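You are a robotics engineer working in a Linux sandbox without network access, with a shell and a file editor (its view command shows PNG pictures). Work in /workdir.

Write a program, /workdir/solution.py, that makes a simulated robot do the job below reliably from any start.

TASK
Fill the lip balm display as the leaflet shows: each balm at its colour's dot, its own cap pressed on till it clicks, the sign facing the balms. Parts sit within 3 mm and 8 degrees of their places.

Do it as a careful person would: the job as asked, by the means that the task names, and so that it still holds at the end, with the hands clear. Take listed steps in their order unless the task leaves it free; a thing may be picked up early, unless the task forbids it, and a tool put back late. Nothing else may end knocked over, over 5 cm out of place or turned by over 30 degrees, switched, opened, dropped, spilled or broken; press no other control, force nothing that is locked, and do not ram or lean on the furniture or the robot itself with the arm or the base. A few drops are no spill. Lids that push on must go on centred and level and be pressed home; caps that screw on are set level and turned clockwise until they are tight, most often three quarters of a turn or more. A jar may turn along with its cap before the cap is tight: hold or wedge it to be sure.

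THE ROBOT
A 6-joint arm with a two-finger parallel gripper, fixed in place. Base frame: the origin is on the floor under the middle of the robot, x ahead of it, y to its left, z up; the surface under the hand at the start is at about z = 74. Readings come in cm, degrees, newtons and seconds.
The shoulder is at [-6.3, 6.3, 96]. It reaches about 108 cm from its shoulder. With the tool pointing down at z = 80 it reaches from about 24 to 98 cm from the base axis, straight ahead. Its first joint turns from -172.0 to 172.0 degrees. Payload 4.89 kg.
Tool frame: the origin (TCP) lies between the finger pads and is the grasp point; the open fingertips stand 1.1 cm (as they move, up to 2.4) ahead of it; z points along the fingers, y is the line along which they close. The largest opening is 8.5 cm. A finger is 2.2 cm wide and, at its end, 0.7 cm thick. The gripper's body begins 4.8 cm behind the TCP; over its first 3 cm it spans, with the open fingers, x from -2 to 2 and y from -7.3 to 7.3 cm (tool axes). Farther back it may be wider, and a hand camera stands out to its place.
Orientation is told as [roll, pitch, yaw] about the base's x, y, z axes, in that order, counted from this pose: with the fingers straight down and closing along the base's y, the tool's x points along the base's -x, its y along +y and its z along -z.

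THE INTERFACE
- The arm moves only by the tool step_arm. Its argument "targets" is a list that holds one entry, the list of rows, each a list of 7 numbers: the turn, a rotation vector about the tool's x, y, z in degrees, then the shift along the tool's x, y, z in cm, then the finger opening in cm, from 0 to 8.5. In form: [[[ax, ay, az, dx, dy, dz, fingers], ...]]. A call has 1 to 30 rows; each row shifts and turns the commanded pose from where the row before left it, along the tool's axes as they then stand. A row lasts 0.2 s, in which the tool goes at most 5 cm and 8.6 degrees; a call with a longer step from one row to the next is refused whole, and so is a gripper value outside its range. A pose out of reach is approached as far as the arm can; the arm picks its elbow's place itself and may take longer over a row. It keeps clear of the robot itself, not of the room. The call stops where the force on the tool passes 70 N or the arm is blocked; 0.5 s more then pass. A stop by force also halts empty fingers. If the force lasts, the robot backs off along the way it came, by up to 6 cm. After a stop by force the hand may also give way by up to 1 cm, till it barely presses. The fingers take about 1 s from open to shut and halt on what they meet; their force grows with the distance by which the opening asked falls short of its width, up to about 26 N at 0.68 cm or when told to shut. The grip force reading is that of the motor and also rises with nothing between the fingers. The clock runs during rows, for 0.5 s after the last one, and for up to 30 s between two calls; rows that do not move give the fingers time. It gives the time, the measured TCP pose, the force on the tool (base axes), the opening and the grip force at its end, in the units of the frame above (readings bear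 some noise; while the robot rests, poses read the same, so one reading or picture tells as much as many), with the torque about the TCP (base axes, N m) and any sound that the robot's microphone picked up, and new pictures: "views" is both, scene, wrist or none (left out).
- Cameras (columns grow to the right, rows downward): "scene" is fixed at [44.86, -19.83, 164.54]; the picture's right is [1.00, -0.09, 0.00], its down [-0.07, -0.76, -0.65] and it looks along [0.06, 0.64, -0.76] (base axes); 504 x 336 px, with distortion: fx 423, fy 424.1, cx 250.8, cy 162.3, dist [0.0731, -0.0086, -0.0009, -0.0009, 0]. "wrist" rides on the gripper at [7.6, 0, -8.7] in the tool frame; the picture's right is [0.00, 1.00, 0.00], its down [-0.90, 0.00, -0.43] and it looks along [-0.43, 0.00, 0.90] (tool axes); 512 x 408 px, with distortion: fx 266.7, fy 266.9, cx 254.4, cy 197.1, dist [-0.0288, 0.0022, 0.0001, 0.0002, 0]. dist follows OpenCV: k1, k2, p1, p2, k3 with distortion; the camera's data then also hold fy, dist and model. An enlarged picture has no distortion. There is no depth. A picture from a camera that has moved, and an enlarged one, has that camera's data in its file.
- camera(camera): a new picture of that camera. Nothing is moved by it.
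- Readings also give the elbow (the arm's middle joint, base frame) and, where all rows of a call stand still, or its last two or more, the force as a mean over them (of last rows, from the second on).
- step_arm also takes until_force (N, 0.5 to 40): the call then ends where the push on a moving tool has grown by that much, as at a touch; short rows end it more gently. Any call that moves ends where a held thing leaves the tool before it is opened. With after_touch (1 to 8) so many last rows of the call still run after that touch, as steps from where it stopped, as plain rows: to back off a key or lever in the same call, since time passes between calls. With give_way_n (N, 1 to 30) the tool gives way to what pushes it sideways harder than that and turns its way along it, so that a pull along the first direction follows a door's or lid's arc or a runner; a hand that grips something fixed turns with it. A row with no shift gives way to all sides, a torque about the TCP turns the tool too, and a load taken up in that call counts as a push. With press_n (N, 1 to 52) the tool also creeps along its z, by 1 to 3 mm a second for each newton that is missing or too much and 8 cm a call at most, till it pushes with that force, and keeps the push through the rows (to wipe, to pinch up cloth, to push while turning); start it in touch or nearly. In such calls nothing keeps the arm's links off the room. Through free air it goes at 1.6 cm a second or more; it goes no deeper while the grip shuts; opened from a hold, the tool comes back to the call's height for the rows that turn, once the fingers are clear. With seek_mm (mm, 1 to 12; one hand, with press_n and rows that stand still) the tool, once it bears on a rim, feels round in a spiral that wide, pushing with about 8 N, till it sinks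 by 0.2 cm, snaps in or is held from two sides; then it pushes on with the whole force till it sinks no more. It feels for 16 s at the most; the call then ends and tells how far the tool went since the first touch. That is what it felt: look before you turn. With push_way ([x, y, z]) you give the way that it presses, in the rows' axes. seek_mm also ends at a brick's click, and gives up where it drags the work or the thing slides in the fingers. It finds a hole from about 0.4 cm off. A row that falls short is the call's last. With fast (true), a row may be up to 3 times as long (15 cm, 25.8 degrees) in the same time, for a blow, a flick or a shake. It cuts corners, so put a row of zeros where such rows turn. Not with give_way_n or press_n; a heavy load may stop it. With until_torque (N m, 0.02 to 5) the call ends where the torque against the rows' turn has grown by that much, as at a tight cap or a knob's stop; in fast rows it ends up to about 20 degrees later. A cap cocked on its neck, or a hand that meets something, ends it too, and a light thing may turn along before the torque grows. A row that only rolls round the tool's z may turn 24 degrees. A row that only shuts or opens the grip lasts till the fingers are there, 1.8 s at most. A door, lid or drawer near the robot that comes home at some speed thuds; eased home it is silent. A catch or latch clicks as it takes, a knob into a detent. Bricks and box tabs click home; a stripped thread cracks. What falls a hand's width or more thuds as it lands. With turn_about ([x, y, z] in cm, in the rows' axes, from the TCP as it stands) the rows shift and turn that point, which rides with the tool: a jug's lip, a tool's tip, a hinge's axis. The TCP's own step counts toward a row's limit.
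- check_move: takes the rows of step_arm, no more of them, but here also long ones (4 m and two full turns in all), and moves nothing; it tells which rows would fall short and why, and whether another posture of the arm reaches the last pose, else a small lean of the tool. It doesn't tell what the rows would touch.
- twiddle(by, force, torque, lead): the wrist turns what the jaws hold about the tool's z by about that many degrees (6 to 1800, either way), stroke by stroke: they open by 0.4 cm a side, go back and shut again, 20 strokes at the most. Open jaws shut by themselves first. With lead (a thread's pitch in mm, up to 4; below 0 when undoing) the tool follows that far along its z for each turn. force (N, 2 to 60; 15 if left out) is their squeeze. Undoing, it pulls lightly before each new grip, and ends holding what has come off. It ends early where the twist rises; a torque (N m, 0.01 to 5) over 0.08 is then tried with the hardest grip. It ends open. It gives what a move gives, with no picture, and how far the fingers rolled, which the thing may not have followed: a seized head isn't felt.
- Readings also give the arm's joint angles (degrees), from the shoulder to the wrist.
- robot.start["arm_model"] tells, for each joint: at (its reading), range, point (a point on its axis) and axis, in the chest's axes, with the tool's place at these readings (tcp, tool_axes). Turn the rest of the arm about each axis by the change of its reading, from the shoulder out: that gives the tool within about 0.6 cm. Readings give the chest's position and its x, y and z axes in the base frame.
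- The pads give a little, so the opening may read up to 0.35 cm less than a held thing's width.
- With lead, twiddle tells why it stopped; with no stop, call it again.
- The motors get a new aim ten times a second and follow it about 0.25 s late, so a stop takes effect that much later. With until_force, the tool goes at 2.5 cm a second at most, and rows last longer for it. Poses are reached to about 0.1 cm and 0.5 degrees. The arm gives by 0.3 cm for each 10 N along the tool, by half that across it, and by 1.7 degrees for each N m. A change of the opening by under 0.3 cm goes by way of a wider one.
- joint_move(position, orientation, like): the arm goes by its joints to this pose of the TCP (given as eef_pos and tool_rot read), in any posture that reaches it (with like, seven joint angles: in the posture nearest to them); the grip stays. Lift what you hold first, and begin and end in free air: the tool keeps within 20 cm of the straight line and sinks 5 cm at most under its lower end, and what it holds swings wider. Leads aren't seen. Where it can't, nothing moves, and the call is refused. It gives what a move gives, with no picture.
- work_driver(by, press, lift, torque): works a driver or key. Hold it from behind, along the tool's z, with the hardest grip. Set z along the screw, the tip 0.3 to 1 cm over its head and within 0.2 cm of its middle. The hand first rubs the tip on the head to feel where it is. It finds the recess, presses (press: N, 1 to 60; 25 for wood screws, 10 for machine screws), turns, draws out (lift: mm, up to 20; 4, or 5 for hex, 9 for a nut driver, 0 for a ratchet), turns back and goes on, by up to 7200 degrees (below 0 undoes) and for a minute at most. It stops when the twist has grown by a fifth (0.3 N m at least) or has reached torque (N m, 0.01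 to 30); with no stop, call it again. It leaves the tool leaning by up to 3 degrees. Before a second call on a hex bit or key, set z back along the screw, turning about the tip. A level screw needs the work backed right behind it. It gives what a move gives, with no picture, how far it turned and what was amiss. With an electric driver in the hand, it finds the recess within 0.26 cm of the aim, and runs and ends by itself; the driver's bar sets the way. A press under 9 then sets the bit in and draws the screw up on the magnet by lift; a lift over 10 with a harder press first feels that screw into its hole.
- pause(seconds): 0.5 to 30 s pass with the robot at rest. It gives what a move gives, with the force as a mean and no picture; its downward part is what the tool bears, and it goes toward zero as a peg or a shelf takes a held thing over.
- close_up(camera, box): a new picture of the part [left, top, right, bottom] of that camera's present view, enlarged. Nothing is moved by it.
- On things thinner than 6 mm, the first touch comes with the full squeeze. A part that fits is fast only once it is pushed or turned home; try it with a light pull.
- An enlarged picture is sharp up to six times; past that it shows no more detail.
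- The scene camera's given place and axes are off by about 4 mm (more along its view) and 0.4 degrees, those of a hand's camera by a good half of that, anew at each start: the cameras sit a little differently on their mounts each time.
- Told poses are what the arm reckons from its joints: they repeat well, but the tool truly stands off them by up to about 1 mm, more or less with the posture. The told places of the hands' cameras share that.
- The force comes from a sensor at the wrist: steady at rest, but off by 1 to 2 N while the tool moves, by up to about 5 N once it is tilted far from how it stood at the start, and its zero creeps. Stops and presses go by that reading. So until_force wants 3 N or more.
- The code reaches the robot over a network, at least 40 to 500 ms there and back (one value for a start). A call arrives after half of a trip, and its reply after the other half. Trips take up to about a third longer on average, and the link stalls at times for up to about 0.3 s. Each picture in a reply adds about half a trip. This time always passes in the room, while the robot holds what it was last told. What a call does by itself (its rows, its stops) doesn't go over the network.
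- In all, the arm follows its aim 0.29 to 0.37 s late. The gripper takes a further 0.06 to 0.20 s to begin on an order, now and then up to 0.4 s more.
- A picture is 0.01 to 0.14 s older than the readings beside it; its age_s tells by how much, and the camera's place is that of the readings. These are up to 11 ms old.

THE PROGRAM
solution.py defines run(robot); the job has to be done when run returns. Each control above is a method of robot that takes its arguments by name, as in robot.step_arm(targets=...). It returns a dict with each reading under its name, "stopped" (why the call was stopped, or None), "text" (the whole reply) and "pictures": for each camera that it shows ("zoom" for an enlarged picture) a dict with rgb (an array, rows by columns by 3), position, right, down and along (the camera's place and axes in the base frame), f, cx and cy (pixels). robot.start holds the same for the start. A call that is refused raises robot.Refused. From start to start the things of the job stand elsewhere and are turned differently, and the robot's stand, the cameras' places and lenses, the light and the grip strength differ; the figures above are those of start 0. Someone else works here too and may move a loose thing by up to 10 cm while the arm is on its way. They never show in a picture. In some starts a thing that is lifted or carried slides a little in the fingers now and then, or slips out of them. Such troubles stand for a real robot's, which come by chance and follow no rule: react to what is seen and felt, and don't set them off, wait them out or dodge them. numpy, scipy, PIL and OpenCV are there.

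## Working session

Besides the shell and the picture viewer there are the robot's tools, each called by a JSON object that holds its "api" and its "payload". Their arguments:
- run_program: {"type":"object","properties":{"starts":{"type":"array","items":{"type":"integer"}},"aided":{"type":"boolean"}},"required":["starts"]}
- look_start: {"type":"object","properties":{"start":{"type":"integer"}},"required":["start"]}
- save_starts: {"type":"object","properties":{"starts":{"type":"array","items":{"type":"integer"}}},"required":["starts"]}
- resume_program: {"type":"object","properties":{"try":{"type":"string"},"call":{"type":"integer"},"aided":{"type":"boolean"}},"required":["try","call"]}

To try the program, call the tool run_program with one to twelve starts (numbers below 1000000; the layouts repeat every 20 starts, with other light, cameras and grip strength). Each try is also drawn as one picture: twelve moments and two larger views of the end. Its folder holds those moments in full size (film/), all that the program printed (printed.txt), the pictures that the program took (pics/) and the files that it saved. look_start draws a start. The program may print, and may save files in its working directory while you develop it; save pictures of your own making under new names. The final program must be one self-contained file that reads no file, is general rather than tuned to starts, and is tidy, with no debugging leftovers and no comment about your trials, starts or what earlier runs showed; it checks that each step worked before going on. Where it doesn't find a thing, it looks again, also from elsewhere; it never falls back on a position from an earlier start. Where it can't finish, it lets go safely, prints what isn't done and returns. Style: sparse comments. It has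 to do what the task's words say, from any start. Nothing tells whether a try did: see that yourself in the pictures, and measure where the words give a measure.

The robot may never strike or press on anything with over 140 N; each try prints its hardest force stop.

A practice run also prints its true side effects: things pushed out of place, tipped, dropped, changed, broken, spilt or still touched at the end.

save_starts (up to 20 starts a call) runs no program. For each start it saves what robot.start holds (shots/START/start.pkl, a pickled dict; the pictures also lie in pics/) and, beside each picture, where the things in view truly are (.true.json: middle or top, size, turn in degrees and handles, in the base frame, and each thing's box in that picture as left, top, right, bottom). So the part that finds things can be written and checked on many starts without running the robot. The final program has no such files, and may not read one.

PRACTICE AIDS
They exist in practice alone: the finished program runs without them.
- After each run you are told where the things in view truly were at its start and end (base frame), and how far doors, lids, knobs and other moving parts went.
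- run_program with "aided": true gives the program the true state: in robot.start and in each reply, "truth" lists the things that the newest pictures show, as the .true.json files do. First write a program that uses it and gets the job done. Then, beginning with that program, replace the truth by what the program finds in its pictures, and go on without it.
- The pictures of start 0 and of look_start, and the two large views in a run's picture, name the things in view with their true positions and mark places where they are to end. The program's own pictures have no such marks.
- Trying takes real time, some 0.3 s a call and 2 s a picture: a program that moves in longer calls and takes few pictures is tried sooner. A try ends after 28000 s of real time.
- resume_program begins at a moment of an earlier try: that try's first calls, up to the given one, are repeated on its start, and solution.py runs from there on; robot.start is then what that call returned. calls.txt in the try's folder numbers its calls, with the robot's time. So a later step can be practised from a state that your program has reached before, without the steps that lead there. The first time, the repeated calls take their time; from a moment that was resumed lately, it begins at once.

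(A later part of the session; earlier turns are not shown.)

```bash
cd /workdir; cat dev/p5_find.py dev/p6_plan.py
```

```text
# ---------------------------------------------------------------- finding things

BLOCK_SPREAD = np.array([1, 1, 1, 3, 3, 3.])
WIDE_REACHES = (.8, .6, .4, .25, .15, .1, .1)
LEAST_AGREEMENT = .4
GRID_STEP = .2
GRID = GRID_STEP * np.stack(np.meshgrid(np.arange(-19, 20), np.arange(-19, 20)), -1)
CIRCLE = np.column_stack([BEARINGS, np.zeros(len(BEARINGS))])
SLOPES = [turn(Z, yaw) @ turn(Y, tilt) @ Z for tilt in range(6, 80, 14) for yaw in range(0, 360, 20)]


def middle_of(kind, T):
    return apply(T, SIGN_MIDDLE if kind == 'sign' else LENGTH[kind] / 2 * Z)


def turned_over(kind, T):
    """The same coloured stretch, with foot and top exchanged."""
    return T @ pose((0, 0, sum(PAINTED[kind])), turn(Y, 180))


def is_same(kind, A, B, reach, degrees):
    """Whether two poses cover the same place, whichever end is the top."""
    middle = (0, 0, np.mean(PAINTED[kind]))
    between = angle(A[:3, 2], B[:3, 2])
    return norm(apply(A, middle) - apply(B, middle)) < reach and min(between, 180 - between) <= degrees


def guess_block(views, z):
    """Block poses that would explain the coloured dots in the pictures, likeliest first."""
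    dots = []
    for view in views:
        for colour in COLOURS:
            for blob in view.blobs(colour, view.scale(view.at_height(view.centre, z))):
                point = view.at_height(blob.middle, z)
                slant = abs(unit(point - view.eye)[2])
                if .2 < blob.area / view.scale(point) ** 2 / slant < 1.7 and not blob.cut:
                    dots.append((HOLE_X[colour], point))
    found = []
    for (xa, a), (xb, b) in combinations(dots, 2):
        if xa != xb and abs(norm(b - a) / abs(xb - xa) - 1) < .12:
            way = unit((b - a) * (xb - xa))
            near = [(x, p) for x, p in dots if norm(a + (x - xa) * way - p) < 1]
            axes = turn(Z, heading(way))
            origin = np.mean([p - axes @ (x, DOT_Y, 0) for x, p in near], 0)
            found.append((len({x for x, _ in near}), abs(xb - xa), pose(origin, axes)))
    return [T for count, _, T in sorted(found, key=lambda f: f[:2], reverse=True) if count >= 3]


def calibrate(views, block_poses):
    """The error of the camera's mount that makes the block stand still from view to view."""
    marks = np.array([(x, y, 0) for x in HOLE_X.values() for y in (DOT_Y, HOLE_Y, SLOT_Y)])
    seen = [(view.project(apply(T, marks)), view.shows(apply(T, marks))) for view, T in zip(views, block_poses)]

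    def misses(x):
        points, parts = apply(block_poses[0] @ twist(x[:6]), marks), [x[6:9] / 3, x[9:] * 20]
        for view, (pixels, shown) in zip(views, seen):
            view.pose = view.told @ twist(x[6:])
            parts.append((view.project(points) - pixels)[shown].ravel() / (.25 * view.scale(points.mean(0))))
        return np.concatenate(parts)

    x = least_squares(misses, np.zeros(12), x_scale=[1, 1, 1, .05, .05, .05] * 2).x
    error = .25 * np.sqrt(np.mean(misses(x)[6:] ** 2))
    return twist(x[6:]), block_poses[0] @ twist(x[:6]), error


def is_upright(T):
    return abs(T[2, 2]) > .7


def is_leaning(T):
    return .19 < abs(T[2, 2]) < .998


def patch_outline(view, kind, T):
    """How far the coloured stretch reaches along each bearing; a balm's neck hides the far half of its rim."""
    eye, rims = apply(inverse(T), view.eye), []
    for s, side in zip(PAINTED[kind], (-1, 1)):
        hidden = kind == 'balm' and side * (eye[2] - s) > 0
        rims.append(CIRCLE[(CIRCLE @ unit(eye * (1, 1, 0)) > -.3) | (not hidden)] * RADIUS[kind] + Z * s)
    return (view.project(apply(T, np.vstack(rims))) @ BEARINGS.T).max(0)


def guess_part(view, blob, kind, supports):
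    """The standing and the lying pose on each support that would best give this patch."""
    middle, found = np.mean(PAINTED[kind]), {}
    for axis, floors in product([Z] + [turn(Z, a) @ X for a in range(0, 180, 12)], (supports[:2], supports)):
        pixel, lift = blob.middle, middle if axis[2] else RADIUS[kind]
        for _ in range(2):
            ray = view.rays(pixel)
            index, depth = first_hit(floors, view.eye - lift * Z, ray[None])
            centre = view.eye + min(depth[0], 200) * ray
            T = along(centre - axis * middle, axis)
            miss = blob.outline - patch_outline(view, kind, T)
            shift = 2 * miss @ BEARINGS / len(BEARINGS)
            pixel = pixel + shift
        error, key = np.std(miss - BEARINGS @ shift), (axis[2], index[0])
        if index[0] >= 0 and error < found.get(key, (.7 * view.scale(centre),))[0]:
            found[key] = error, T
    return [T for _, T in found.values()]


def guess_leaning(sightings, kind, desk):
    """Poses at any slope and height, where the lines of sight to two patches meet over the desk."""
    middle, fixed = np.mean(PAINTED[kind]), desk.solids(ROUND_PARTS)
    centres, found = [], []
    for pair in combinations(sorted(sightings, key=lambda s: -s[1].area)[:12], 2):
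        eyes, rays = np.array([v.eye for v, _ in pair]), np.array([v.rays(blob.middle) for v, blob in pair])
        depths = np.linalg.lstsq(rays.T * (1, -1), eyes[1] - eyes[0], rcond=None)[0]
        a, b = eyes + depths[:, None] * rays
        centre = (a + b) / 2
        if (angle(*rays) < 15 or norm(a - b) > .7 or centre[2] > desk.height + 11
                or clearance(np.r_[centre, 0][None], fixed) < .4 or any(norm(centre - c) < .5 for c in centres)):
            continue
        centres.append(centre)
        found.append(min((along(centre - axis * middle, axis) for axis in SLOPES), key=lambda T: sum(
            abs(blob.outline - patch_outline(view, kind, T)).mean() / view.scale(centre) for view, blob in pair)))
    return found


def agreement(views, part, T, others):
    """From 0 to 1, how well the pictures show the part's colour where this pose has it, and nowhere near."""
    solids, middle = placed(T, part_solids(*part)), middle_of(part[0], T)
    paints = np.array([s.paint or '' for s in solids] + [''])
    areas = np.zeros(3)
    for view in views:
        pixels = view.project(middle) + GRID * view.scale(middle)
        if not view.inside(pixels).any():
            continue
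        rays = view.rays(pixels)
        index, depth = first_hit(solids, view.eye, rays)
        expected = paints[index] == part[1]
        near = view.inside(pixels) & (cv2.dilate(expected.astype(np.uint8), np.ones((11, 11), np.uint8)) > 0)
        depth = np.where(index >= 0, depth, norm(middle - view.eye))[near]
        screens = view.blockers + list(others)
        front, ahead = first_hit(screens, view.eye, rays[near])
        known = (ahead > depth - .3) & ~np.array([s.paint == part[1] for s in screens] + [False])[front]
        seen, expected = view.sample(part[1], pixels)[near][known], expected[near][known]
        areas += GRID_STEP ** 2 * np.array([seen[expected].sum(), (1 - seen[expected]).sum(), seen[~expected].sum()])
    both, missing, extra = areas
    # Lettering hides part of a balm's colour.
    return both / (both + missing * (.4 if part[0] == 'balm' else .8) + 2.5 * extra + .5)


def settle(views, part, T, others):
    """Fits a part that rests on something; several pictures can tell its height and slope too."""
    free = len(views) > 1
    if is_leaning(T):
        spread = (1, 1, 1, 20, 20, .01) if free else (.06, .06, .06, .5, .5, .01)
    elif is_upright(T):
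        spread = (1, 1, .06, .5, .5, .01)
    else:
        spread = (.3 if free else .06, 1, 1, 20, 8 if free else .5, .01)
    return fit_edges(views, part_solids(*part), T, np.array(spread), others, (.5, .35, .2, .12, .1)).pose


def candidates(part, views, desk):
    """(Agreement, pose) for the places where a loose part may be, best first; which end is its top is left open."""
    (kind, colour), supports = part, desk.supports()
    marks = [] if desk.block is None else placed(desk.block, block_marks())
    twins = [s._replace(half=s.half + .15) for s in desk.part_solids([part]) + marks if s.paint == colour]
    others = desk.solids([part]) + twins
    solid = supports[:2] + placed(desk.mat, HOLDERS + LEAFLET)
    guesses = [desk.loose[part]] if part in desk.loose else []
    guesses += [desk.block @ desk.home(part)] if desk.has_home(part) else []
    sightings = []
    for view in views:
        for blob in view.blobs(colour, view.scale(view.at_height(view.centre, desk.height))):
            point = view.at_height(blob.middle, desk.height + 1)
            x, y, _ = apply(inverse(desk.mat), point)
            on_desk = DESK_X[0] < x < DESK_X[1] and DESK_Y[0] < y < DESK_Y[1] + 4
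            if on_desk and .7 < blob.area / view.scale(point) ** 2 < 16:
                sightings.append((view, blob))
                guesses += guess_part(view, blob, kind, supports)
    guesses += guess_leaning(sightings, kind, desk)

    def ranked(poses):
        poses = [T for T in poses if clearance(moved_balls(T, part_balls(kind)), solid) > -.9
                 and clearance(moved_balls(T, part_balls(kind)[3:]), supports[2:]) > -.9]
        values = [agreement(views, part, T, others) * (.88 if is_leaning(T) else 1) for T in poses]
        return sorted(zip(values, poses), key=lambda c: -c[0])

    tried = []
    for value, T in ranked(guesses):
        close = [other for other in tried if is_same(kind, T, other, 4, 90) and is_leaning(T) == is_leaning(other)]
        if value > .15 and len(tried) < 8 and len(close) < 3 and not any(is_same(kind, T, c, .4, 15) for c in close):
            tried.append(T)
    return [c for c in ranked(settle(views, part, T, others) for T in tried) if c[0] > LEAST_AGREEMENT]


def locate(parts, views, desk):
    """Poses for those of the parts that the pictures show; a balm and its cap may not share a patch."""
    found = {}
    for colour in COLOURS:
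        own = [part for part in parts if part[1] == colour]
        options = [candidates(part, views, desk) + [(LEAST_AGREEMENT, None)] for part in own]
        picks = [pick for pick in product(*options) if len(pick) < 2 or any(T is None for _, T in pick)
                 or norm(pick[0][1][:2, 3] - pick[1][1][:2, 3]) > 4]
        best = max(picks, key=lambda pick: sum(value for value, _ in pick))
        found.update({part: T for part, (_, T) in zip(own, best) if T is not None})
    return found


def white_outline(views, T, others):
    """How sharp the pictures are where a balm in this pose would have its white foot and neck."""
    solids = [s._replace(paint=None if s.paint else 'print') for s in placed(T, part_solids('balm', 'red'))]
    slopes = [np.zeros(1)]
    for view in views:
        for _, points, normals in visible_edges(view, solids, others):
            s = apply(inverse(T), points)[:, 2]
            keep = (abs(s - PAINTED['balm'][0]) > .1) & (abs(s - PAINTED['balm'][1]) > .1)
            span = int(.07 * view.scale(points[0])) + 1
            lines = view.project(points)[:, None] + np.arange(-span, span + 1.)[:, None] * normals[:, None]
            light = np.log(view.sample('rgb', lines) + .05)
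            slopes.append(np.minimum(norm(np.gradient(light, axis=1)).max(1), .12)[keep])
    return np.concatenate(slopes).mean()


def hollowness(view, T):
    """How uneven the end of a cap that faces the camera is, or None if it cannot be seen well."""
    facing = unit(view.eye - middle_of('cap', T)) @ T[:3, 2]
    rings = np.array([CIRCLE * r + Z * (LENGTH['cap'] if facing > 0 else 0) for r in (.15, .35, .52, .6, .73)])
    points = apply(T, rings)
    if abs(facing) < .3 or not view.shows(points).all():
        return None
    light = view.sample('dark', view.project(points))
    return abs(light[4] - light[3]).mean() + light[:4].std()


def is_reversed(views, kind, T, others):
    """Whether this pose has top and foot the wrong way round, or None if the pictures do not tell."""
    if kind == 'balm':
        as_is, reverse = (white_outline(views, P, others) + 1e-6 for P in (T, turned_over(kind, T)))
        note('ends', as_is / reverse)
        if is_upright(T):
            return as_is / reverse < (.7 if T[2, 2] > 0 else 1.4)
        return None if 1 / 1.3 < as_is / reverse < 1.3 else as_is < reverse
    ends = [(hollowness(view, T), (view.eye - middle_of(kind, T)) @ T[:3, 2] > 0) for view in views]
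    note('ends', ends)
    votes = {(hollow > .3) == is_top for hollow, is_top in ends if hollow is not None}
    return votes.pop() if len(votes) == 1 else None


def edge_distances(view, clutter):
    """For eight directions, each pixel's distance from the nearest edge that runs that way and is not clutter."""
    dy, dx = np.gradient(view.map('rgb'), axis=(0, 1))
    ways = np.degrees(np.arctan2(2 * (dx * dy).sum(-1), (dx * dx - dy * dy).sum(-1))) + 180
    edges = cv2.Canny(np.uint8(np.clip(view.map('rgb'), 0, 1) ** .6 * 255), 20, 45) > 0
    screens = [s._replace(half=s.half + .4) for s in view.blockers + clutter]
    edges[edges] = first_hit(screens, view.eye, view.rays(np.argwhere(edges)[:, ::-1]))[0] < 0
    return np.array([cv2.distanceTransform(np.uint8(~edges | (abs(wrap(ways - 45 * k)) > 40)), cv2.DIST_L2, 3)
                     for k in range(8)])


def guess_sign(views, place, clutter, count=150000):
    """Poses near this place on the desk whose outline lies on edges; many are tried, and the best refined."""
    rng, tables = np.random.default_rng(0), [edge_distances(view, clutter) for view in views]
    spins = rng.choice((0, 0, 90), count) + rng.normal(0, 5, count)
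    slopes = np.clip(rng.uniform(-10, 120, count), 0, 90)
    turns = Rotation.from_euler('yxz', np.column_stack([spins, slopes, rng.uniform(0, 360, count)]), degrees=True)
    lifts = abs(turns.as_matrix()[:, 2]) @ SIGN_HALF + rng.choice((.3, .3, 2, 3.5), count)
    middles = place + np.column_stack([rng.normal(0, 7, (count, 2)), lifts])
    outline = np.array([(-1, 0, -1), (1, 0, -1), (1, 0, 1), (-1, 0, 1)]) * SIGN_HALF
    for reach in (2, 1.6, 1.2, .9, .7, .5, .4, .3):
        axes, scores = turns.as_matrix(), 0
        for view, table in zip(views, tables):
            corners = view.project(middles[:, None] + outline @ axes.transpose(0, 2, 1))
            sides = np.roll(corners, 1, 1) - corners
            ways = np.rint(np.arctan2(sides[..., 1], sides[..., 0]) * 8 / np.pi).astype(int) % 8
            facing = np.minimum(abs((unit(middles - view.eye) * axes[:, :, 1]).sum(1)), .3)
            for share in (.06, .28, .5, .72, .94):
                x, y = np.clip(corners + share * sides + .5, 0, view.size - 1).astype(int).T
                scores += facing * np.maximum(1 - table[ways.T, y, x] / (reach * view.scale(place)), 0).sum(0)
        order = np.argsort(-scores)[:20000]
        cells = np.column_stack([middles[order] // 2, abs(axes[order, :, 1]) // .35])
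        best = order[np.sort(np.unique(cells, axis=0, return_index=True)[1])][:int(200 * reach)]
        parents = np.tile(best, 60)
        noise = rng.normal(0, .3 * reach, (len(parents), 6)) * (np.arange(len(parents)) >= len(best))[:, None]
        middles, turns = middles[parents] + noise[:, :3], Rotation.from_rotvec(noise[:, 3:] / 7) * turns[parents]
    return [pose(middle, axes) @ pose(-SIGN_MIDDLE) for middle, axes in zip(middles[:12], turns[:12].as_matrix())]


# ---------------------------------------------------------------- choosing grasps and places

# The hand goes through the poses of lift before the fingers close.
Grasp = namedtuple('Grasp', 'pose opening lift', defaults=((),))
TIP = 2.39
# Where the fingertips come to lie, from the part's foot.
GRIP_AT = {'balm': 2.7, 'cap': .35}
THICKNESS = {'balm': 1.6, 'cap': 1.7, 'sign': .4}
# How far each part goes in past its mouth, and how high over that it is lined up.
TRAVEL = {'balm': SOCKET_DEPTH, 'cap': LENGTH['balm'] - NECK_FOOT, 'sign': SOCKET_DEPTH}
HOVER = 1.2
MOST_TILT_TO_FIT, MOST_TILT_TO_STAND = 33, 62
# The camera would meet the desk beyond this tilt; a squat cap rights itself from what is left.
MOST_TILT_WITH_CAP = 45
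OVERHANG, DRAG_OPENING = 3., 6.


def is_endwise(held):
    return abs(held[1, 2]) > .45


def upright_tilt(held):
    """The tilt of the hand at which a part with this pose in the tool's frame stands upright."""
    axis = TOOL_DOWN @ held[:3, 2]
    return 90. if is_endwise(held) else np.degrees(np.arctan2(axis[0], axis[2]))


def in_hand(tool, T, kind):
    """The pose that a part takes in the tool's frame once the pads have centred it."""
    held = inverse(tool) @ T
    if kind == 'sign':
        normal = held[:3, 1] * np.sign(held[1, 1])
        return pose(axes=swing(normal, Y)) @ shifted(held, -Y * (held[:3, 3] @ normal) / normal[1])
    if is_endwise(held):
        axis = Y * np.sign(held[1, 2])
        return along(middle_of(kind, held) * (1, 0, 1) - axis * LENGTH[kind] / 2, axis)
    z = unit(held[:3, 2] * (1, 0, 1))
    return pose(held[:3, 3] * (1, 0, 1), np.column_stack([np.cross(Y, z), Y, z]))


def resting(kind, T, floor):
    """The pose that a part settles into when it is let go just over the floor."""
    middle = middle_of(kind, T)
    if is_upright(T):
        return pose((*middle[:2], floor))
    axis = unit(T[:3, 2] * (1, 1, 0))
    return along(np.r_[middle[:2], floor + RADIUS[kind]] - axis * LENGTH[kind] / 2, axis)


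def grasp_options(kind, T):
    """Yields (cost, tool pose, width); cheapest are those from which the part can be fitted or stood up."""
    axis, width = T[:3, 2], THICKNESS[kind]

    def at(tip, axes, width=width):
        return pose(tip - tip_ahead(max(width, 1.7)) * axes[:, 2], axes), width

    if is_upright(T):
        tilts = (0, 7, -7, 14, -14, 22, -22, 30, -30) if axis[2] > 0 else (45, -45, 35, -35, 55, -55, 22, -22, 0)
        foot, up = (T[:3, 3], axis) if axis[2] > 0 else (apply(T, LENGTH[kind] * Z), -axis)
        for lift, tilt, yaw in product((0, .6), tilts, range(0, 360, 15)):
            axes, rise = tool_axes(yaw, tilt), max(GRIP_AT[kind], .25 + 1.1 * abs(np.sin(np.radians(tilt))))
            askew = max(0, abs(axes[:, 1] @ up) - .06)
            cost = abs(angle(-axes[:, 2], up) - tilts[0]) / 8 + 8 * lift + 30 * askew
            yield cost, *at(foot + (rise + lift) * up, axes)
    else:
        leans, slides = (45, 40, 50, 35, 55, 30, 60, 15, 0, -15, -30), (0, -2, 1.5) if kind == 'balm' else (0,)
        for slide, roll, lift, side, lean in product(slides, (0, 15, -15), (0, .2, .45), (1, -1), leans):
            sin, cos = abs(np.sin(np.radians(lean))), np.cos(np.radians(lean))
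            tip = apply(T, (1.1 * cos + (.05 if kind == 'cap' else 2.3) + slide) * Z)
            tip[2] += .2 + lift + 1.1 * sin - RADIUS[kind] + abs(roll) / 50
            cost = abs(lean - 45) / 15 if lean >= 30 else 8 + abs(lean) / 15
            axes = tool_axes(heading(-side * axis), side * lean, roll)
            yield cost + 5 * lift + 3 * abs(slide) + abs(roll) / 2, *at(tip, axes)
        # Where it lies against something, it is taken by its ends or askew, to be laid down in the open.
        yaws = (90, -90) if kind == 'balm' else [yaw for yaw in range(0, 360, 15) if yaw % 180]
        for yaw, tilt, offset, lift in product(yaws, (0, 15, -15, 30, -30), (0, .5, -.5, .9, -.9), (0, .3)):
            axes = tool_axes(heading(axis) + yaw, tilt)
            across = abs(axes[:, 1] @ axis)
            tip = middle_of(kind, T) + offset * unit(axes[:, 0] * (1, 1, 0)) + (lift + abs(tilt) / 54 - .6) * Z
            cost = (10 if kind == 'cap' else 20) + 6 * (across < .99) + 2 * abs(offset) + abs(tilt) / 15 + 5 * lift
            yield cost, *at(tip, axes, LENGTH[kind] * across + width * np.sqrt(1.001 - across ** 2))


def sign_grasps(T):
    """Yields (cost, grasp) for all edges; the lower finger first raises a sign that lies too flat for the hand."""
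    for side, yaw, slide in product((0, 90, -90, 180), (0, 180), (0, 3, -3, 6.5, -6.5)):
        length, _, depth = abs(turn(Y, side) @ SIGN_HALF)
        edge = T @ pose(SIGN_MIDDLE, turn(Y, side)) @ pose((slide, 0, depth))
        if abs(slide) > length - 1.5:
            continue
        for tilt in (0, 15, -15, 30, -30, 45, -45):
            tool = edge @ pose(-TIP * Z, tool_axes(yaw, tilt)) @ pose(-TIP * Z)
            regrasps = np.ceil((angle(-tool[:3, 2], T[:3, 2]) - 46) / 90)
            if tool[2, 2] < -.4:
                yield 10 * regrasps + abs(tilt) / 8 + abs(slide), Grasp(tool, 2.)
        hinge, way = apply(edge, -2 * depth * Z), edge[:3, 0] * -np.sign(edge[2, 1])
        for rise in (15, 30, 45) if abs(edge[2, 1]) > .7 and edge[2, 2] > -.1 else ():
            edges = [about(hinge, turn(way, rise * share)) @ edge for share in np.linspace(0, 1, 4)]
            axes, slope = edges[-1][:3, :3] @ tool_axes(yaw), np.tan(np.radians(rise))
            up = 1.3 * slope * axes[:, 1] * np.sign(axes[2, 1])
            tools = [pose(E[:3, 3] + share * up, axes) for E, share in zip(edges, np.linspace(1, 0, 4))]
            if axes[2, 2] < -.6:
                yield abs(side) / 9 + rise / 5 + abs(slide), Grasp(tools[0], round(2 + 1.6 * slope, 1), tools[1:])


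def by_cost(options, extra_cost):
    """Yields the options in the order of their cost plus a dearer extra one, which is None where they fail."""
    waiting = []
    for cost, option in sorted(options, key=lambda o: o[0]) + [(np.inf, None)]:
        waiting.sort(key=lambda w: w[0])
        while waiting and waiting[0][0] <= cost:
            yield waiting.pop(0)[1]
        extra = None if option is None else extra_cost(option)
        if extra is not None:
            waiting.append((cost + extra, option))


class Planner:
    """Lists the hand's poses for taking and leaving parts, best first."""

    def __init__(self, hand):
        self.hand, self.desk = hand, hand.desk

    def turn_cost(self, T):
        """Prefers the middle of the wrist's range and, with a load, little turning."""
        arm, radial = self.hand.arm, abs(wrap(tool_angles(T)[0] - heading(T[:3, 3]))) / 150
        return radial / 2 + norm(arm.angles(T) - arm.angles(arm.aim)) / 70 if self.hand.load else radial

    def crowding(self, T, lead, opening, solids, wanted=1.):
        """A cost for coming to T from this shift away, or None if the hand would touch these solids."""
        if self.hand.gap(T, solids[:2], opening) < .03:
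            return None
        gap = self.hand.gap(T, solids[2:], opening)
        for share in (1, .5, .25):
            gap = min(gap, self.hand.gap(shifted(T, share * lead), solids[2:], opening)) if gap > 0 else gap
        return 5 * max(0, wanted - gap) ** 2 / wanted ** 2 if gap > .12 else None

    def lead_in(self, part, T):
        """The shift from a grasp to where the hand starts for it."""
        return -5 * T[:3, 2] if part == SIGN else max(5., self.desk.height + 8.3 - apply(T, TIP * Z)[2]) * Z

    def grasp_cost(self, part, grasp):
        desk = self.desk
        on_its_balm = part[0] == 'cap' and is_same('cap', desk.loose[part], desk.block @ desk.home(part), 2.2, 30)
        solids = desk.solids([part, ('balm', part[1])] if on_its_balm else [part])
        if any(self.hand.gap(T, solids, grasp.opening) < .12 for T in grasp.lift):
            return None
        return self.crowding(grasp.pose, self.lead_in(part, grasp.pose), grasp.opening, solids)

    def grasps(self, part, T):
        if part == SIGN:
            options = sign_grasps(T)
        else:
            options = [(cost + dearer, Grasp(G, round(min(width + room, 8.5), 1)))
                       for cost, G, width in grasp_options(part[0], T) for room, dearer in ((1.6, 0), (.8, 1.2))]
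        options = [(cost + self.turn_cost(grasp.pose), grasp) for cost, grasp in options]
        return by_cost(options, lambda grasp: self.grasp_cost(part, grasp))

    def fittings(self, part, held):
        """Tool poses that hold the part in its place."""
        kind, goal = part[0], self.desk.block @ self.desk.home(part)
        if abs(upright_tilt(held)) > MOST_TILT_TO_FIT:
            return iter(())
        solids = self.desk.solids([part, ('balm', part[1])])
        mouth, lead = apply(goal, TRAVEL[kind] * Z * (kind != 'cap')), (TRAVEL[kind] + HOVER) * Z

        def extra_cost(T):
            cost = self.crowding(T, lead, round(THICKNESS[kind] + .8, 1), solids)
            eye = (shifted(T, lead) @ self.hand.mount)[:3, 3]
            hidden = (first_hit(solids, eye, unit(mouth + CIRCLE - eye))[1] < norm(mouth - eye) - 1.5).mean()
            return None if cost is None else cost + 2 * hidden

        poses = [goal @ pose(axes=turn(Z, spin)) @ inverse(held) for spin in range(0, 1 if kind == 'sign' else 360, 15)]
        return by_cost([(self.turn_cost(T), T) for T in poses], extra_cost)

    def rests(self, part, held):
        """Tool poses that leave the part on a free patch of the desk: upright if that can be, else lying."""
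        if part == SIGN:
            return self.stands(held)
        kind, tilt = part[0], upright_tilt(held)
        if abs(tilt) > MOST_TILT_TO_STAND:
            tilt -= 90 * np.sign(tilt)
        if kind == 'cap':
            tilt = min(tilt, MOST_TILT_WITH_CAP)
        solids, here = self.desk.solids([part]), self.hand.arm.pose[:3, 3]
        opening = round(max(self.hand.arm.width, THICKNESS[kind]) + 1.6, 1)
        options = []
        for x, y in product(range(-45, 46, 5), (-14, -18, -22)):
            spot = self.desk.on_mat(x, y)
            room = clearance(np.array([[*spot + Z, 0]]), solids[2:])
            if room < 4.5 or not 42 < norm(spot[:2]) < 80:
                continue
            for yaw in range(0, 360, 30):
                T = pose(spot, tool_axes(yaw, tilt))
                ends = apply(T @ held, [0 * Z, LENGTH[kind] * Z])
                low = ends[:, 2].min() - RADIUS[kind] * norm((T @ held)[:2, 2])
                low = min(low, apply(T, [(-1.1, 0, TIP), (1.1, 0, TIP)])[:, 2].min() - .06)
                T = shifted(T, spot - np.r_[ends.mean(0)[:2], low])
                options.append((norm((spot - here)[:2]) / 15 + (9 - room) / 3 + self.turn_cost(T), T))

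        def extra_cost(T):
            next_grasps = islice(grasp_options(kind, resting(kind, T @ held, self.desk.height)), 48)
            if any(self.crowding(G, 6 * Z, 3.3, solids) == 0 for cost, G, _ in next_grasps if cost < .5):
                return self.crowding(T, 6 * Z, opening, solids, 2.5)
            return None

        return by_cost(options, extra_cost)

    def stands(self, held):
        """Tool poses that leave the sign loosely in the slot: on a short edge, or with one corner in."""
        slot, solids, options = self.desk.block @ self.desk.home(SIGN), self.desk.solids([SIGN]), []
        for spin, (cost, by) in product((0, 180), ((0, 6), (10, 90), (10, -90), (20, 186))):
            stand = pose((-2, 0, abs(turn(Y, by)[2]) @ SIGN_HALF), turn(Y, by)) @ pose(-SIGN_MIDDLE)
            T = slot @ pose(axes=turn(Z, spin)) @ stand @ inverse(held)
            if angle(T[:3, 2], -Z) < MOST_TILT_TO_STAND:
                options.append((cost + self.turn_cost(T), T))
        return by_cost(options, lambda T: self.crowding(T, 5 * Z, 1.3, solids))

    def drags(self, T):
        """Corners for the fingertips that slide a lying sign to overhang the desk, where it can be taken."""
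        desk, hand, options = self.desk, self.hand, []
        solids, flat = desk.solids([SIGN])[2:], turn(Z, heading(T[:3, 0]))
        for side, yaw, x in product((1, -1), (90, -90), range(-45, 46, 5)):
            touch = middle_of('sign', T) + 1.5 * side * T[:3, 2] * np.sign(flat[:, 1] @ T[:3, 2])
            axes = flat @ tool_axes(yaw)
            start = pose(touch + (tip_ahead(DRAG_OPENING) + .2 + 3.8 * abs(T[2, 0])) * Z, axes)
            spot = desk.on_mat(x, DESK_Y[0] - OVERHANG + SIGN_HALF[2] + 1.5)
            end = pose((*spot[:2], start[2, 3]), desk.mat[:3, :3] @ tool_axes(side * yaw))
            lying = pose(desk.on_mat(x, DESK_Y[0] - OVERHANG, SIGN_HALF[1]), desk.mat[:3, :3] @ turn(X, -90))
            for way, far in [(0, 0)] + list(product(range(-180, 1, 30), (6, 14, 24))):
                corners = [start, shifted(start, far * desk.mat[:3, :3] @ turn(Z, way) @ X), end]
                turning = norm(hand.arm.angles(end) - hand.arm.angles(start))
                options.append((norm((end - corners[1])[:3, 3]) + 1.3 * far + turning / 5, (corners, x, lying)))
        takeable = {}

        def extra_cost(option):
            corners, x, lying = option
            if x not in takeable:
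                takeable[x] = next(self.grasps(SIGN, lying), None) is not None
            load = SIGN, inverse(corners[0]) @ T
            need = min(.5, hand.gap(corners[0], solids, load=load) - .15)
            return 0 if takeable[x] and need > -1 and hand.is_free(corners, solids, need, load) else None

        return (corners for corners, _, _ in by_cost(options, extra_cost))
```

```bash
cd /workdir; cat dev/p7_eyes.py
```

```text
# ---------------------------------------------------------------- looking

FAR_SPOT, NEAR_SPOT = np.array([-2.9, 0, 21.7]), np.array([0, 0, 11.])
# Sweeps over the desk: where to look, in the mat's frame, and how the hand is turned from facing the wall.
SWEEPS = ([(-36, -8, 0), (-12, -8, 0), (12, -8, 0), (36, -8, 0)],
          [(42, 3, -45), (20, 0, 30), (-5, 0, -40), (-25, 3, 50), (-45, 3, -30)],
          [(-45, -24, 0), (-15, -24, 0), (15, -24, 0), (45, -24, -30)])


def name_of(part):
    return ' '.join(word for word in part[::-1] if word)


class Eyes:
    """Finds and measures things with the hand's camera, and notes them on the desk."""

    def __init__(self, hand):
        self.hand, self.desk = hand, hand.desk
        self.ends_known, self.confirmed, self.seen_in = set(), set(), {}
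        pictures, fingers = hand.robot.start['pictures'], placed(hand.arm.pose, hand_solids(hand.arm.width))
        self.first_views = View(pictures['scene']), View(pictures['wrist'], fingers)

    def forget(self, part):
        self.ends_known.discard(part)
        self.seen_in.pop(part, None)

    def look_from(self, target, spot, yaw, tilts, skip=()):
        """Brings the camera to see the target, as near to this yaw as it can; False if it cannot."""
        turns = product((0, 15, -15, 30, -30, 50, -50), tilts)
        choices = [(yaw + by, tilt) for by, tilt in sorted(turns, key=lambda c: abs(c[0]) / 2 + abs(c[1] - tilts[0]))]
        return self.hand.travel_to_first(self.hand.view_poses(target, spot, choices, skip)) is not None

    def sweep(self, stops, tilts=(0, 8, 16, 24)):
        views, facing = [], heading(self.desk.mat[:3, 1])
        for x, y, yaw in stops:
            if self.look_from(self.desk.on_mat(x, y, 4), FAR_SPOT, facing + yaw, tilts, self.desk.parts()):
                views.append(self.hand.snap())
        return views

    def find_mat(self):
        """Finds the mat, and confirms it from near the robot before the hand goes over the desk."""
        hand, views = self.hand, list(self.first_views)
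        centre = np.r_[views[0].at_height(views[0].centre, TABLE_GUESS + 9)[:2], TABLE_GUESS + MAT_HEIGHT]
        for by in (0, -25, 25):
            facing = heading(centre - hand.arm.kinematics.base) + by
            spot = hand.arm.kinematics.base * (1, 1, 0) + turn(Z, facing) @ (47, 0, TABLE_GUESS + 31)
            hand.move(pose(spot, tool_axes(facing, 32)), 4.)
            views.append(hand.snap())
            place, yaw, _ = fit_mat(views, centre, heading(centre) - 90, 40, 88)
            note('mat', place, yaw)
            if fit_mat(views[2:], np.r_[place, centre[2]], yaw, 3, 3)[2] > .2:
                self.place_mat(place, yaw, TABLE_GUESS)
                return
        raise Trouble('the mat is not to be seen')

    def place_mat(self, place, yaw, height):
        self.desk.mat = pose((*place, height), turn(Z, yaw))
        self.desk.loose[SIGN] = self.desk.mat @ SIGN_HOME

    def refit_mat(self, views):
        place, yaw, score = fit_mat(views, self.desk.on_mat(0, 0, MAT_HEIGHT), heading(self.desk.mat[:3, 0]), 4, 4)
        note('mat again', place, yaw, score)
        if score < .3:
            raise Trouble('the mat is not where it seemed to be')
        self.place_mat(place, yaw, self.desk.height)

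    def balance_colours(self, views):
        points = apply(self.desk.mat, [(x, y, 0) for x in range(-45, 46, 3) for y in (-14, -20, -26, -30)])
        seen = [view.sample('rgb', view.project(points))[view.shows(points)] / view.gains for view in views]
        tint = np.median(np.vstack(seen), 0)
        self.hand.gains = np.clip(DESK_TINT * tint[1] / tint, .8, 1.2)
        note('gains', self.hand.gains)

    def fit_block(self, views, start, spread=BLOCK_SPREAD, reaches=WIDE_REACHES):
        inserts = [s for part, T in self.desk.fitted.items() for s in placed(start @ T, part_solids(*part))]
        fit = fit_edges(views, block_marks(), start, spread, inserts + self.desk.part_solids(self.desk.fitted), reaches)
        note('block', fit.share, fit.count, (fit.pose - start)[:3, 3])
        return fit.pose if fit.share > .55 and fit.count > 60 else None

    def find_block(self, views):
        """Looks for the block in these pictures, and for as long as need be in further ones."""
        for stops in ((),) + SWEEPS:
            views = views + self.sweep(stops)
            guesses = guess_block(views, self.desk.height + BLOCK_HEIGHT + MAT_HEIGHT / 2)
            guesses = ([] if self.desk.block is None else [self.desk.block]) + guesses[:4]
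            for group, guess in product([views] + [[view] for view in views[-5:]], guesses):
                found = self.fit_block(group, guess)
                if found is not None:
                    self.desk.block = found
                    return
        raise Trouble('the block is not to be seen')

    def block_picture(self, xs=(-11, 11)):
        return self.hand.snap(apply(self.desk.block, [(x, y, 0) for x in xs for y in (-3.6, 3.2)]))

    def calibrate(self, far_views):
        """Learns how the camera sits on the hand, and the desk's height, from the block seen from several sides."""
        desk, views, poses = self.desk, [], []
        facing, spot = heading(desk.mat[:3, 1]), np.array([2., 0, 14])
        for yaw, tilt in [(-90, 0), (-30, 0), (0, 25), (30, 0), (90, 0), (0, -15)] * 3:
            if len(views) < 6 and self.look_from(apply(desk.block, .01 * Z), spot, facing + yaw, (tilt,)):
                view = self.block_picture()
                found = self.fit_block([view], desk.block)
                if found is None:
                    views, poses = [], []
                    self.find_block([self.hand.snap()])
                else:
                    views.append(view)
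                    poses.append(found)
        if len(views) < 3:
            raise Trouble('too few views of the block')
        for view in far_views:
            found = self.fit_block([view], poses[0])
            if found is not None:
                views.append(view)
                poses.append(found)
        mount_error, block, error = calibrate(views, poses)
        note('calibrated', len(views), error, mount_error[:3, 3])
        if error > .06:
            raise Trouble('the views of the block disagree')
        self.hand.mount_error, desk.block = mount_error, block
        underside = list(product(np.linspace(-12, 12, 49), (-3.5, 0, 3.5), (-BLOCK_HEIGHT,)))
        base = apply(inverse(desk.mat) @ block, underside)
        on_mat = (abs(base[:, :2]) < MAT_HALF).all(1)
        desk.mat = shifted(desk.mat, Z * (base[:, 2] - MAT_HEIGHT * on_mat).min())
        note('height', desk.height)

    def find_parts(self, views):
        """Finds all loose balms and caps anew; those that the pictures do not show keep their last place."""
        desk = self.desk
        before = {part: desk.loose.pop(part) for part in ROUND_PARTS if part in desk.loose}
        for _ in range(2):
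            missing = [part for part in ROUND_PARTS if part not in desk.parts() and part != self.hand.holding]
            desk.loose.update(locate(missing, views, desk))
        self.ends_known.clear()
        self.seen_in = {part: views for part in desk.loose}
        note('survey', len(views), [name_of(p) for p in ROUND_PARTS if p not in desk.parts()])
        desk.loose = {**before, **desk.loose}

    def survey(self):
        """Finds the mat, the block and the parts, and learns the camera's errors on the way."""
        self.find_mat()
        views = self.sweep(SWEEPS[0])
        self.refit_mat(views)
        self.balance_colours(views)
        self.find_block(views)
        self.calibrate(views)
        views = [view.corrected(self.hand.mount_error, self.hand.gains) for view in views]
        self.refit_mat(views)
        for stops in ((),) + SWEEPS[1:]:
            if len(self.desk.parts()) < len(PARTS):
                views = views + self.sweep(stops)
                self.find_parts(views)

    def search(self, part, near=None):
        """Sweeps the desk, and looks about the place where it was lost; returns whether the part was seen."""
        views, around = [], []
        if near is not None:
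            x, y, _ = apply(inverse(self.desk.mat), near)
            around = [[(x, y, -50), (x, y, 50)]]
        for stops in [SWEEPS[0]] + around + list(SWEEPS[1:]):
            views = views + self.sweep(stops)
            if stops is SWEEPS[0]:
                self.find_block(views)
            self.find_parts(views)
            if part in self.desk.loose:
                self.inspect(part)
                return True
        return False

    def part_picture(self, part):
        kind = part[0]
        return self.hand.snap(middle_of(kind, self.desk.part_pose(part)), 4.2 if kind == 'balm' else 2.8)

    def measure_loose(self, part, views):
        """Measures a loose part, and tells its top from its foot if the pictures show that."""
        desk, kind = self.desk, part[0]
        before, others = desk.loose[part], desk.solids([part])
        T = locate([part], views, desk).get(part)
        if T is None:
            del desk.loose[part]
            raise Trouble(f'the {name_of(part)} is not where it was')
        T = settle(views[-1:], part, T if T[:3, 2] @ before[:3, 2] > 0 else turned_over(kind, T), others)
        if not is_same(kind, T, before, 1.5, 25):
            self.ends_known.discard(part)
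        wrong_way = is_reversed([v for v in views if v.scale(T[:3, 3]) > 25], kind, T, others)
        if wrong_way is not None:
            T = turned_over(kind, T) if wrong_way else T
            self.ends_known.add(part)
        note('examined', part, len(views), wrong_way, middle_of(kind, T), T[:3, 2])
        desk.loose[part], self.seen_in[part] = T, views

    def examine(self, part):
        """Takes one more close look at a loose part, which may have been moved."""
        view, T, others = self.part_picture(part), self.desk.loose[part], self.desk.solids([part])
        if view.shows(apply(T, part_balls(part[0])[:, :3]), others).any():
            unmoved = agreement([view], part, settle([view], part, T, others), others) > LEAST_AGREEMENT
            self.measure_loose(part, (self.seen_in.get(part, []) if unmoved else []) + [view])

    def inspect(self, part):
        """Looks at a lying or fallen part from several sides until it is clear which end is its top."""
        T, views = self.desk.loose[part], []
        middle = middle_of(part[0], T)
        yaws = [heading(T[:3, 2]) + by for by in (0, 180, 90, 270)]
        for yaw in sorted(yaws, key=lambda yaw: abs(wrap(yaw - heading(middle)))):
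            if self.look_from(middle, NEAR_SPOT, yaw, (10, 20, 0, -10), [part]):
                views = views + [self.part_picture(part)]
                if len(views) > 1:
                    self.measure_loose(part, views)
                    if part in self.ends_known:
                        return

    def read_sign(self):
        """Measures a standing sign from its printed side, whichever that is; returns whether that worked."""
        T = self.desk.loose.get(SIGN)
        for by in (0, 180) if T is not None and abs(T[2, 1]) < .15 else ():
            side = T @ about(SIGN_MIDDLE, turn(Z, by))
            views = self.sign_pictures(side)
            for guess in (side, side @ about(SIGN_MIDDLE, turn(Y, 180))):
                found = self.measure_sign(views, guess)
                if found is not None:
                    self.desk.loose[SIGN] = found
                    return True
        return False

    def find_sign(self, near):
        """Looks for the sign in any pose: where it was lost, and then all over the desk."""
        desk = self.desk
        desk.loose.pop(SIGN, None)
        self.hand.arm.grip(8.5)
        for x, y in [apply(inverse(desk.mat), near)[:2]] + list(product((25, 0, -25), (0, -22))):
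            views = self.sweep([(x, y, yaw) for yaw in (-80, 0, 80)], (20, 10, 0))
            if len(views) < 2:
                continue
            others, spread = desk.solids()[2:], np.array([1, 1, 1, 8, 8, 8.])
            fits = [fit_edges(views, part_solids(*SIGN), T, spread, others, WIDE_REACHES[1:])
                    for T in guess_sign(views, desk.on_mat(x, y), placed(desk.mat, RACKS + LEAFLET))]
            best = max(fits, key=lambda fit: fit.share * fit.count / (fit.count + 30))
            note('sign search', x, y, len(views), best.share, best.count, middle_of('sign', best.pose), best.pose[:3, 1])
            if best.share > .82 and best.count > 60 * len(views):
                desk.loose[SIGN] = best.pose
                return
        raise Trouble('the sign is not to be seen')

    def sign_pictures(self, T):
        """Two pictures of the printed face of a sign in this pose."""
        views = []
        for by in (-30, 30, 0, -55, 55):
            if len(views) < 2 and self.look_from(middle_of('sign', T), np.array([0, 0, 14.]), heading(T[:3, 1]) + by,
                                                 (15, 25, 5, -5), self.desk.parts()):
                views.append(self.hand.snap(middle_of('sign', T), 12))
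        return views

    def measure_sign(self, views, T):
        """The sign's pose near T, if these pictures show its outline and the stripe on its face."""
        others, spread, fits = self.desk.solids([SIGN])[2:], np.array([1, 1, .5, 4, 2, 3.]), []
        for y, first in product((0, .5, -.5, 1.2, -1.2), (0, 3)):
            start = T @ pose(y * Y)
            fits.append(fit_edges(views, [SIGN_FACE, SIGN_TOP], start, spread, others, WIDE_REACHES[first:], T))
            if fits[-1].share > .9:
                break
        best = max(fits, key=lambda fit: fit.share)
        stripe = [view.sample(colour, view.project(points))[view.shows(points, others)]
                  for view in views for colour in COLOURS for points in [apply(best.pose, STRIPE[colour])]]
        stripe = np.mean([seen.max() for seen in stripe if len(seen)] or [0])
        note('sign', len(fits), best.share, best.count, stripe, middle_of('sign', best.pose))
        return best.pose if best.share > .78 and stripe > .25 else None

    def measure_load(self, supported=False):
        """Measures how the held part sits in the fingers; unless it still rests on something, it may have slid."""
        hand = self.hand
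        (part, held), tool = hand.load, hand.arm.pose
        kind, T = part[0], tool @ held
        if part == SIGN:
            rim = apply(T, [(x * held[0, 0], 0, 10) for x in (1.5, 9)])
            view, shape = hand.snap(rim, .7, False), [SIGN_TOP]
        else:
            view, shape = hand.snap(middle_of(kind, T), 2.8 if kind == 'balm' else 2, False), part_solids(*part)
        if supported:
            starts, spread = [T], (.2, .08, .08) if is_upright(T) else (.08, .08, .2)
        else:
            ways = [-Z] if abs(upright_tilt(held)) < 20 else [-Z, tool[:3, 2], unit(tool[:3, 2] * 1.4 + Z)]
            starts = [T] + [shifted(T, slide * way) for way in ways for slide in (.35, .7, 1.1)]
            spread = (.03 if len(ways) == 1 else .3, .05, .4)
        turns = (.2, .2, .4) if part == SIGN else (.3, 1., .01)
        others, reaches = self.desk.part_solids(), (.25, .15, .1, .08, .08)
        fits = [fit_edges([view], shape, start, np.r_[spread, turns], others, reaches) for start in starts]
        best = max(fits, key=lambda fit: fit.share + (part != SIGN and agreement([view], part, fit.pose, others)))
        note('load', best.share, best.count, (inverse(T) @ best.pose)[:3, 3], angle(T[:3, 2], best.pose[:3, 2]))
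        hand.load = part, inverse(tool) @ best.pose

    def measure_place(self, part):
        """Measures the block about the part's place and, for a cap, its balm; False if the hand had to leave."""
        desk, (kind, colour) = self.desk, part
        middle = np.clip(HOLE_X.get(colour, 0), -5, 5)
        view = self.block_picture((-11, 11) if part == SIGN else (middle - 6, middle + 6))
        found = self.fit_block([view], desk.block, np.array([.5, .5, .2, 1, 1, 2.]))
        if found is None:
            self.find_block([self.hand.snap()])
            return False
        desk.block, balm = found, ('balm', colour)
        if kind == 'cap':
            found = self.measure_fitted(balm, [self.hand.snap(apply(desk.part_pose(balm), 4.5 * Z), 2.8)])
            if found is not None:
                desk.fitted[balm] = inverse(desk.block) @ found
            elif balm not in self.confirmed:
                self.check_fitted(balm, [])
                self.confirmed.add(balm)
                return False
        return True

    def measure_fitted(self, part, views):
        """The part's pose, if these pictures show it in its place."""
        desk, kind = self.desk, part[0]
        if part == SIGN:
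            found = self.measure_sign(views, desk.part_pose(part))
            return found if found is not None and desk.is_home(part, found) else None
        T, others = desk.block @ desk.home(part), desk.solids([part])
        spread = np.array((.04, .04, .1, 2, 2, .01) if kind == 'balm' else (.15, .15, .15, 2, 2, .01))
        found = fit_edges(views, part_solids(*part), T, spread, others, (.4, .25, .15, .1, .1)).pose
        dots = [s._replace(half=s.half + .15) for s in placed(desk.block, block_marks()) if s.paint == part[1]]
        value = agreement(views, part, found, others + dots)
        note('fitted', part, value, (inverse(T) @ found)[:3, 3], angle(found[:3, 2], T[:3, 2]))
        return found if value > LEAST_AGREEMENT and desk.is_home(part, found) else None

    def check_fitted(self, part, views):
        """Checks that a part sits in its place; where these pictures leave doubt, looks from other sides."""
        desk = self.desk
        if self.measure_fitted(part, views) is not None:
            return
        middle = apply(desk.part_pose(part), (0 if part[0] == 'cap' else 4) * Z)
        for by in () if part == SIGN else (0, 60, -60, 180):
            if (self.look_from(middle, NEAR_SPOT, heading(desk.block[:3, 1]) + by, (20, 10, 0), desk.parts())
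                    and self.measure_fitted(part, [self.part_picture(part)]) is not None):
                return
        del desk.fitted[part]
        if part[0] == 'balm':
            desk.fitted.pop(('cap', part[1]), None)
        raise Trouble(f'the {name_of(part)} is not in its place')
```

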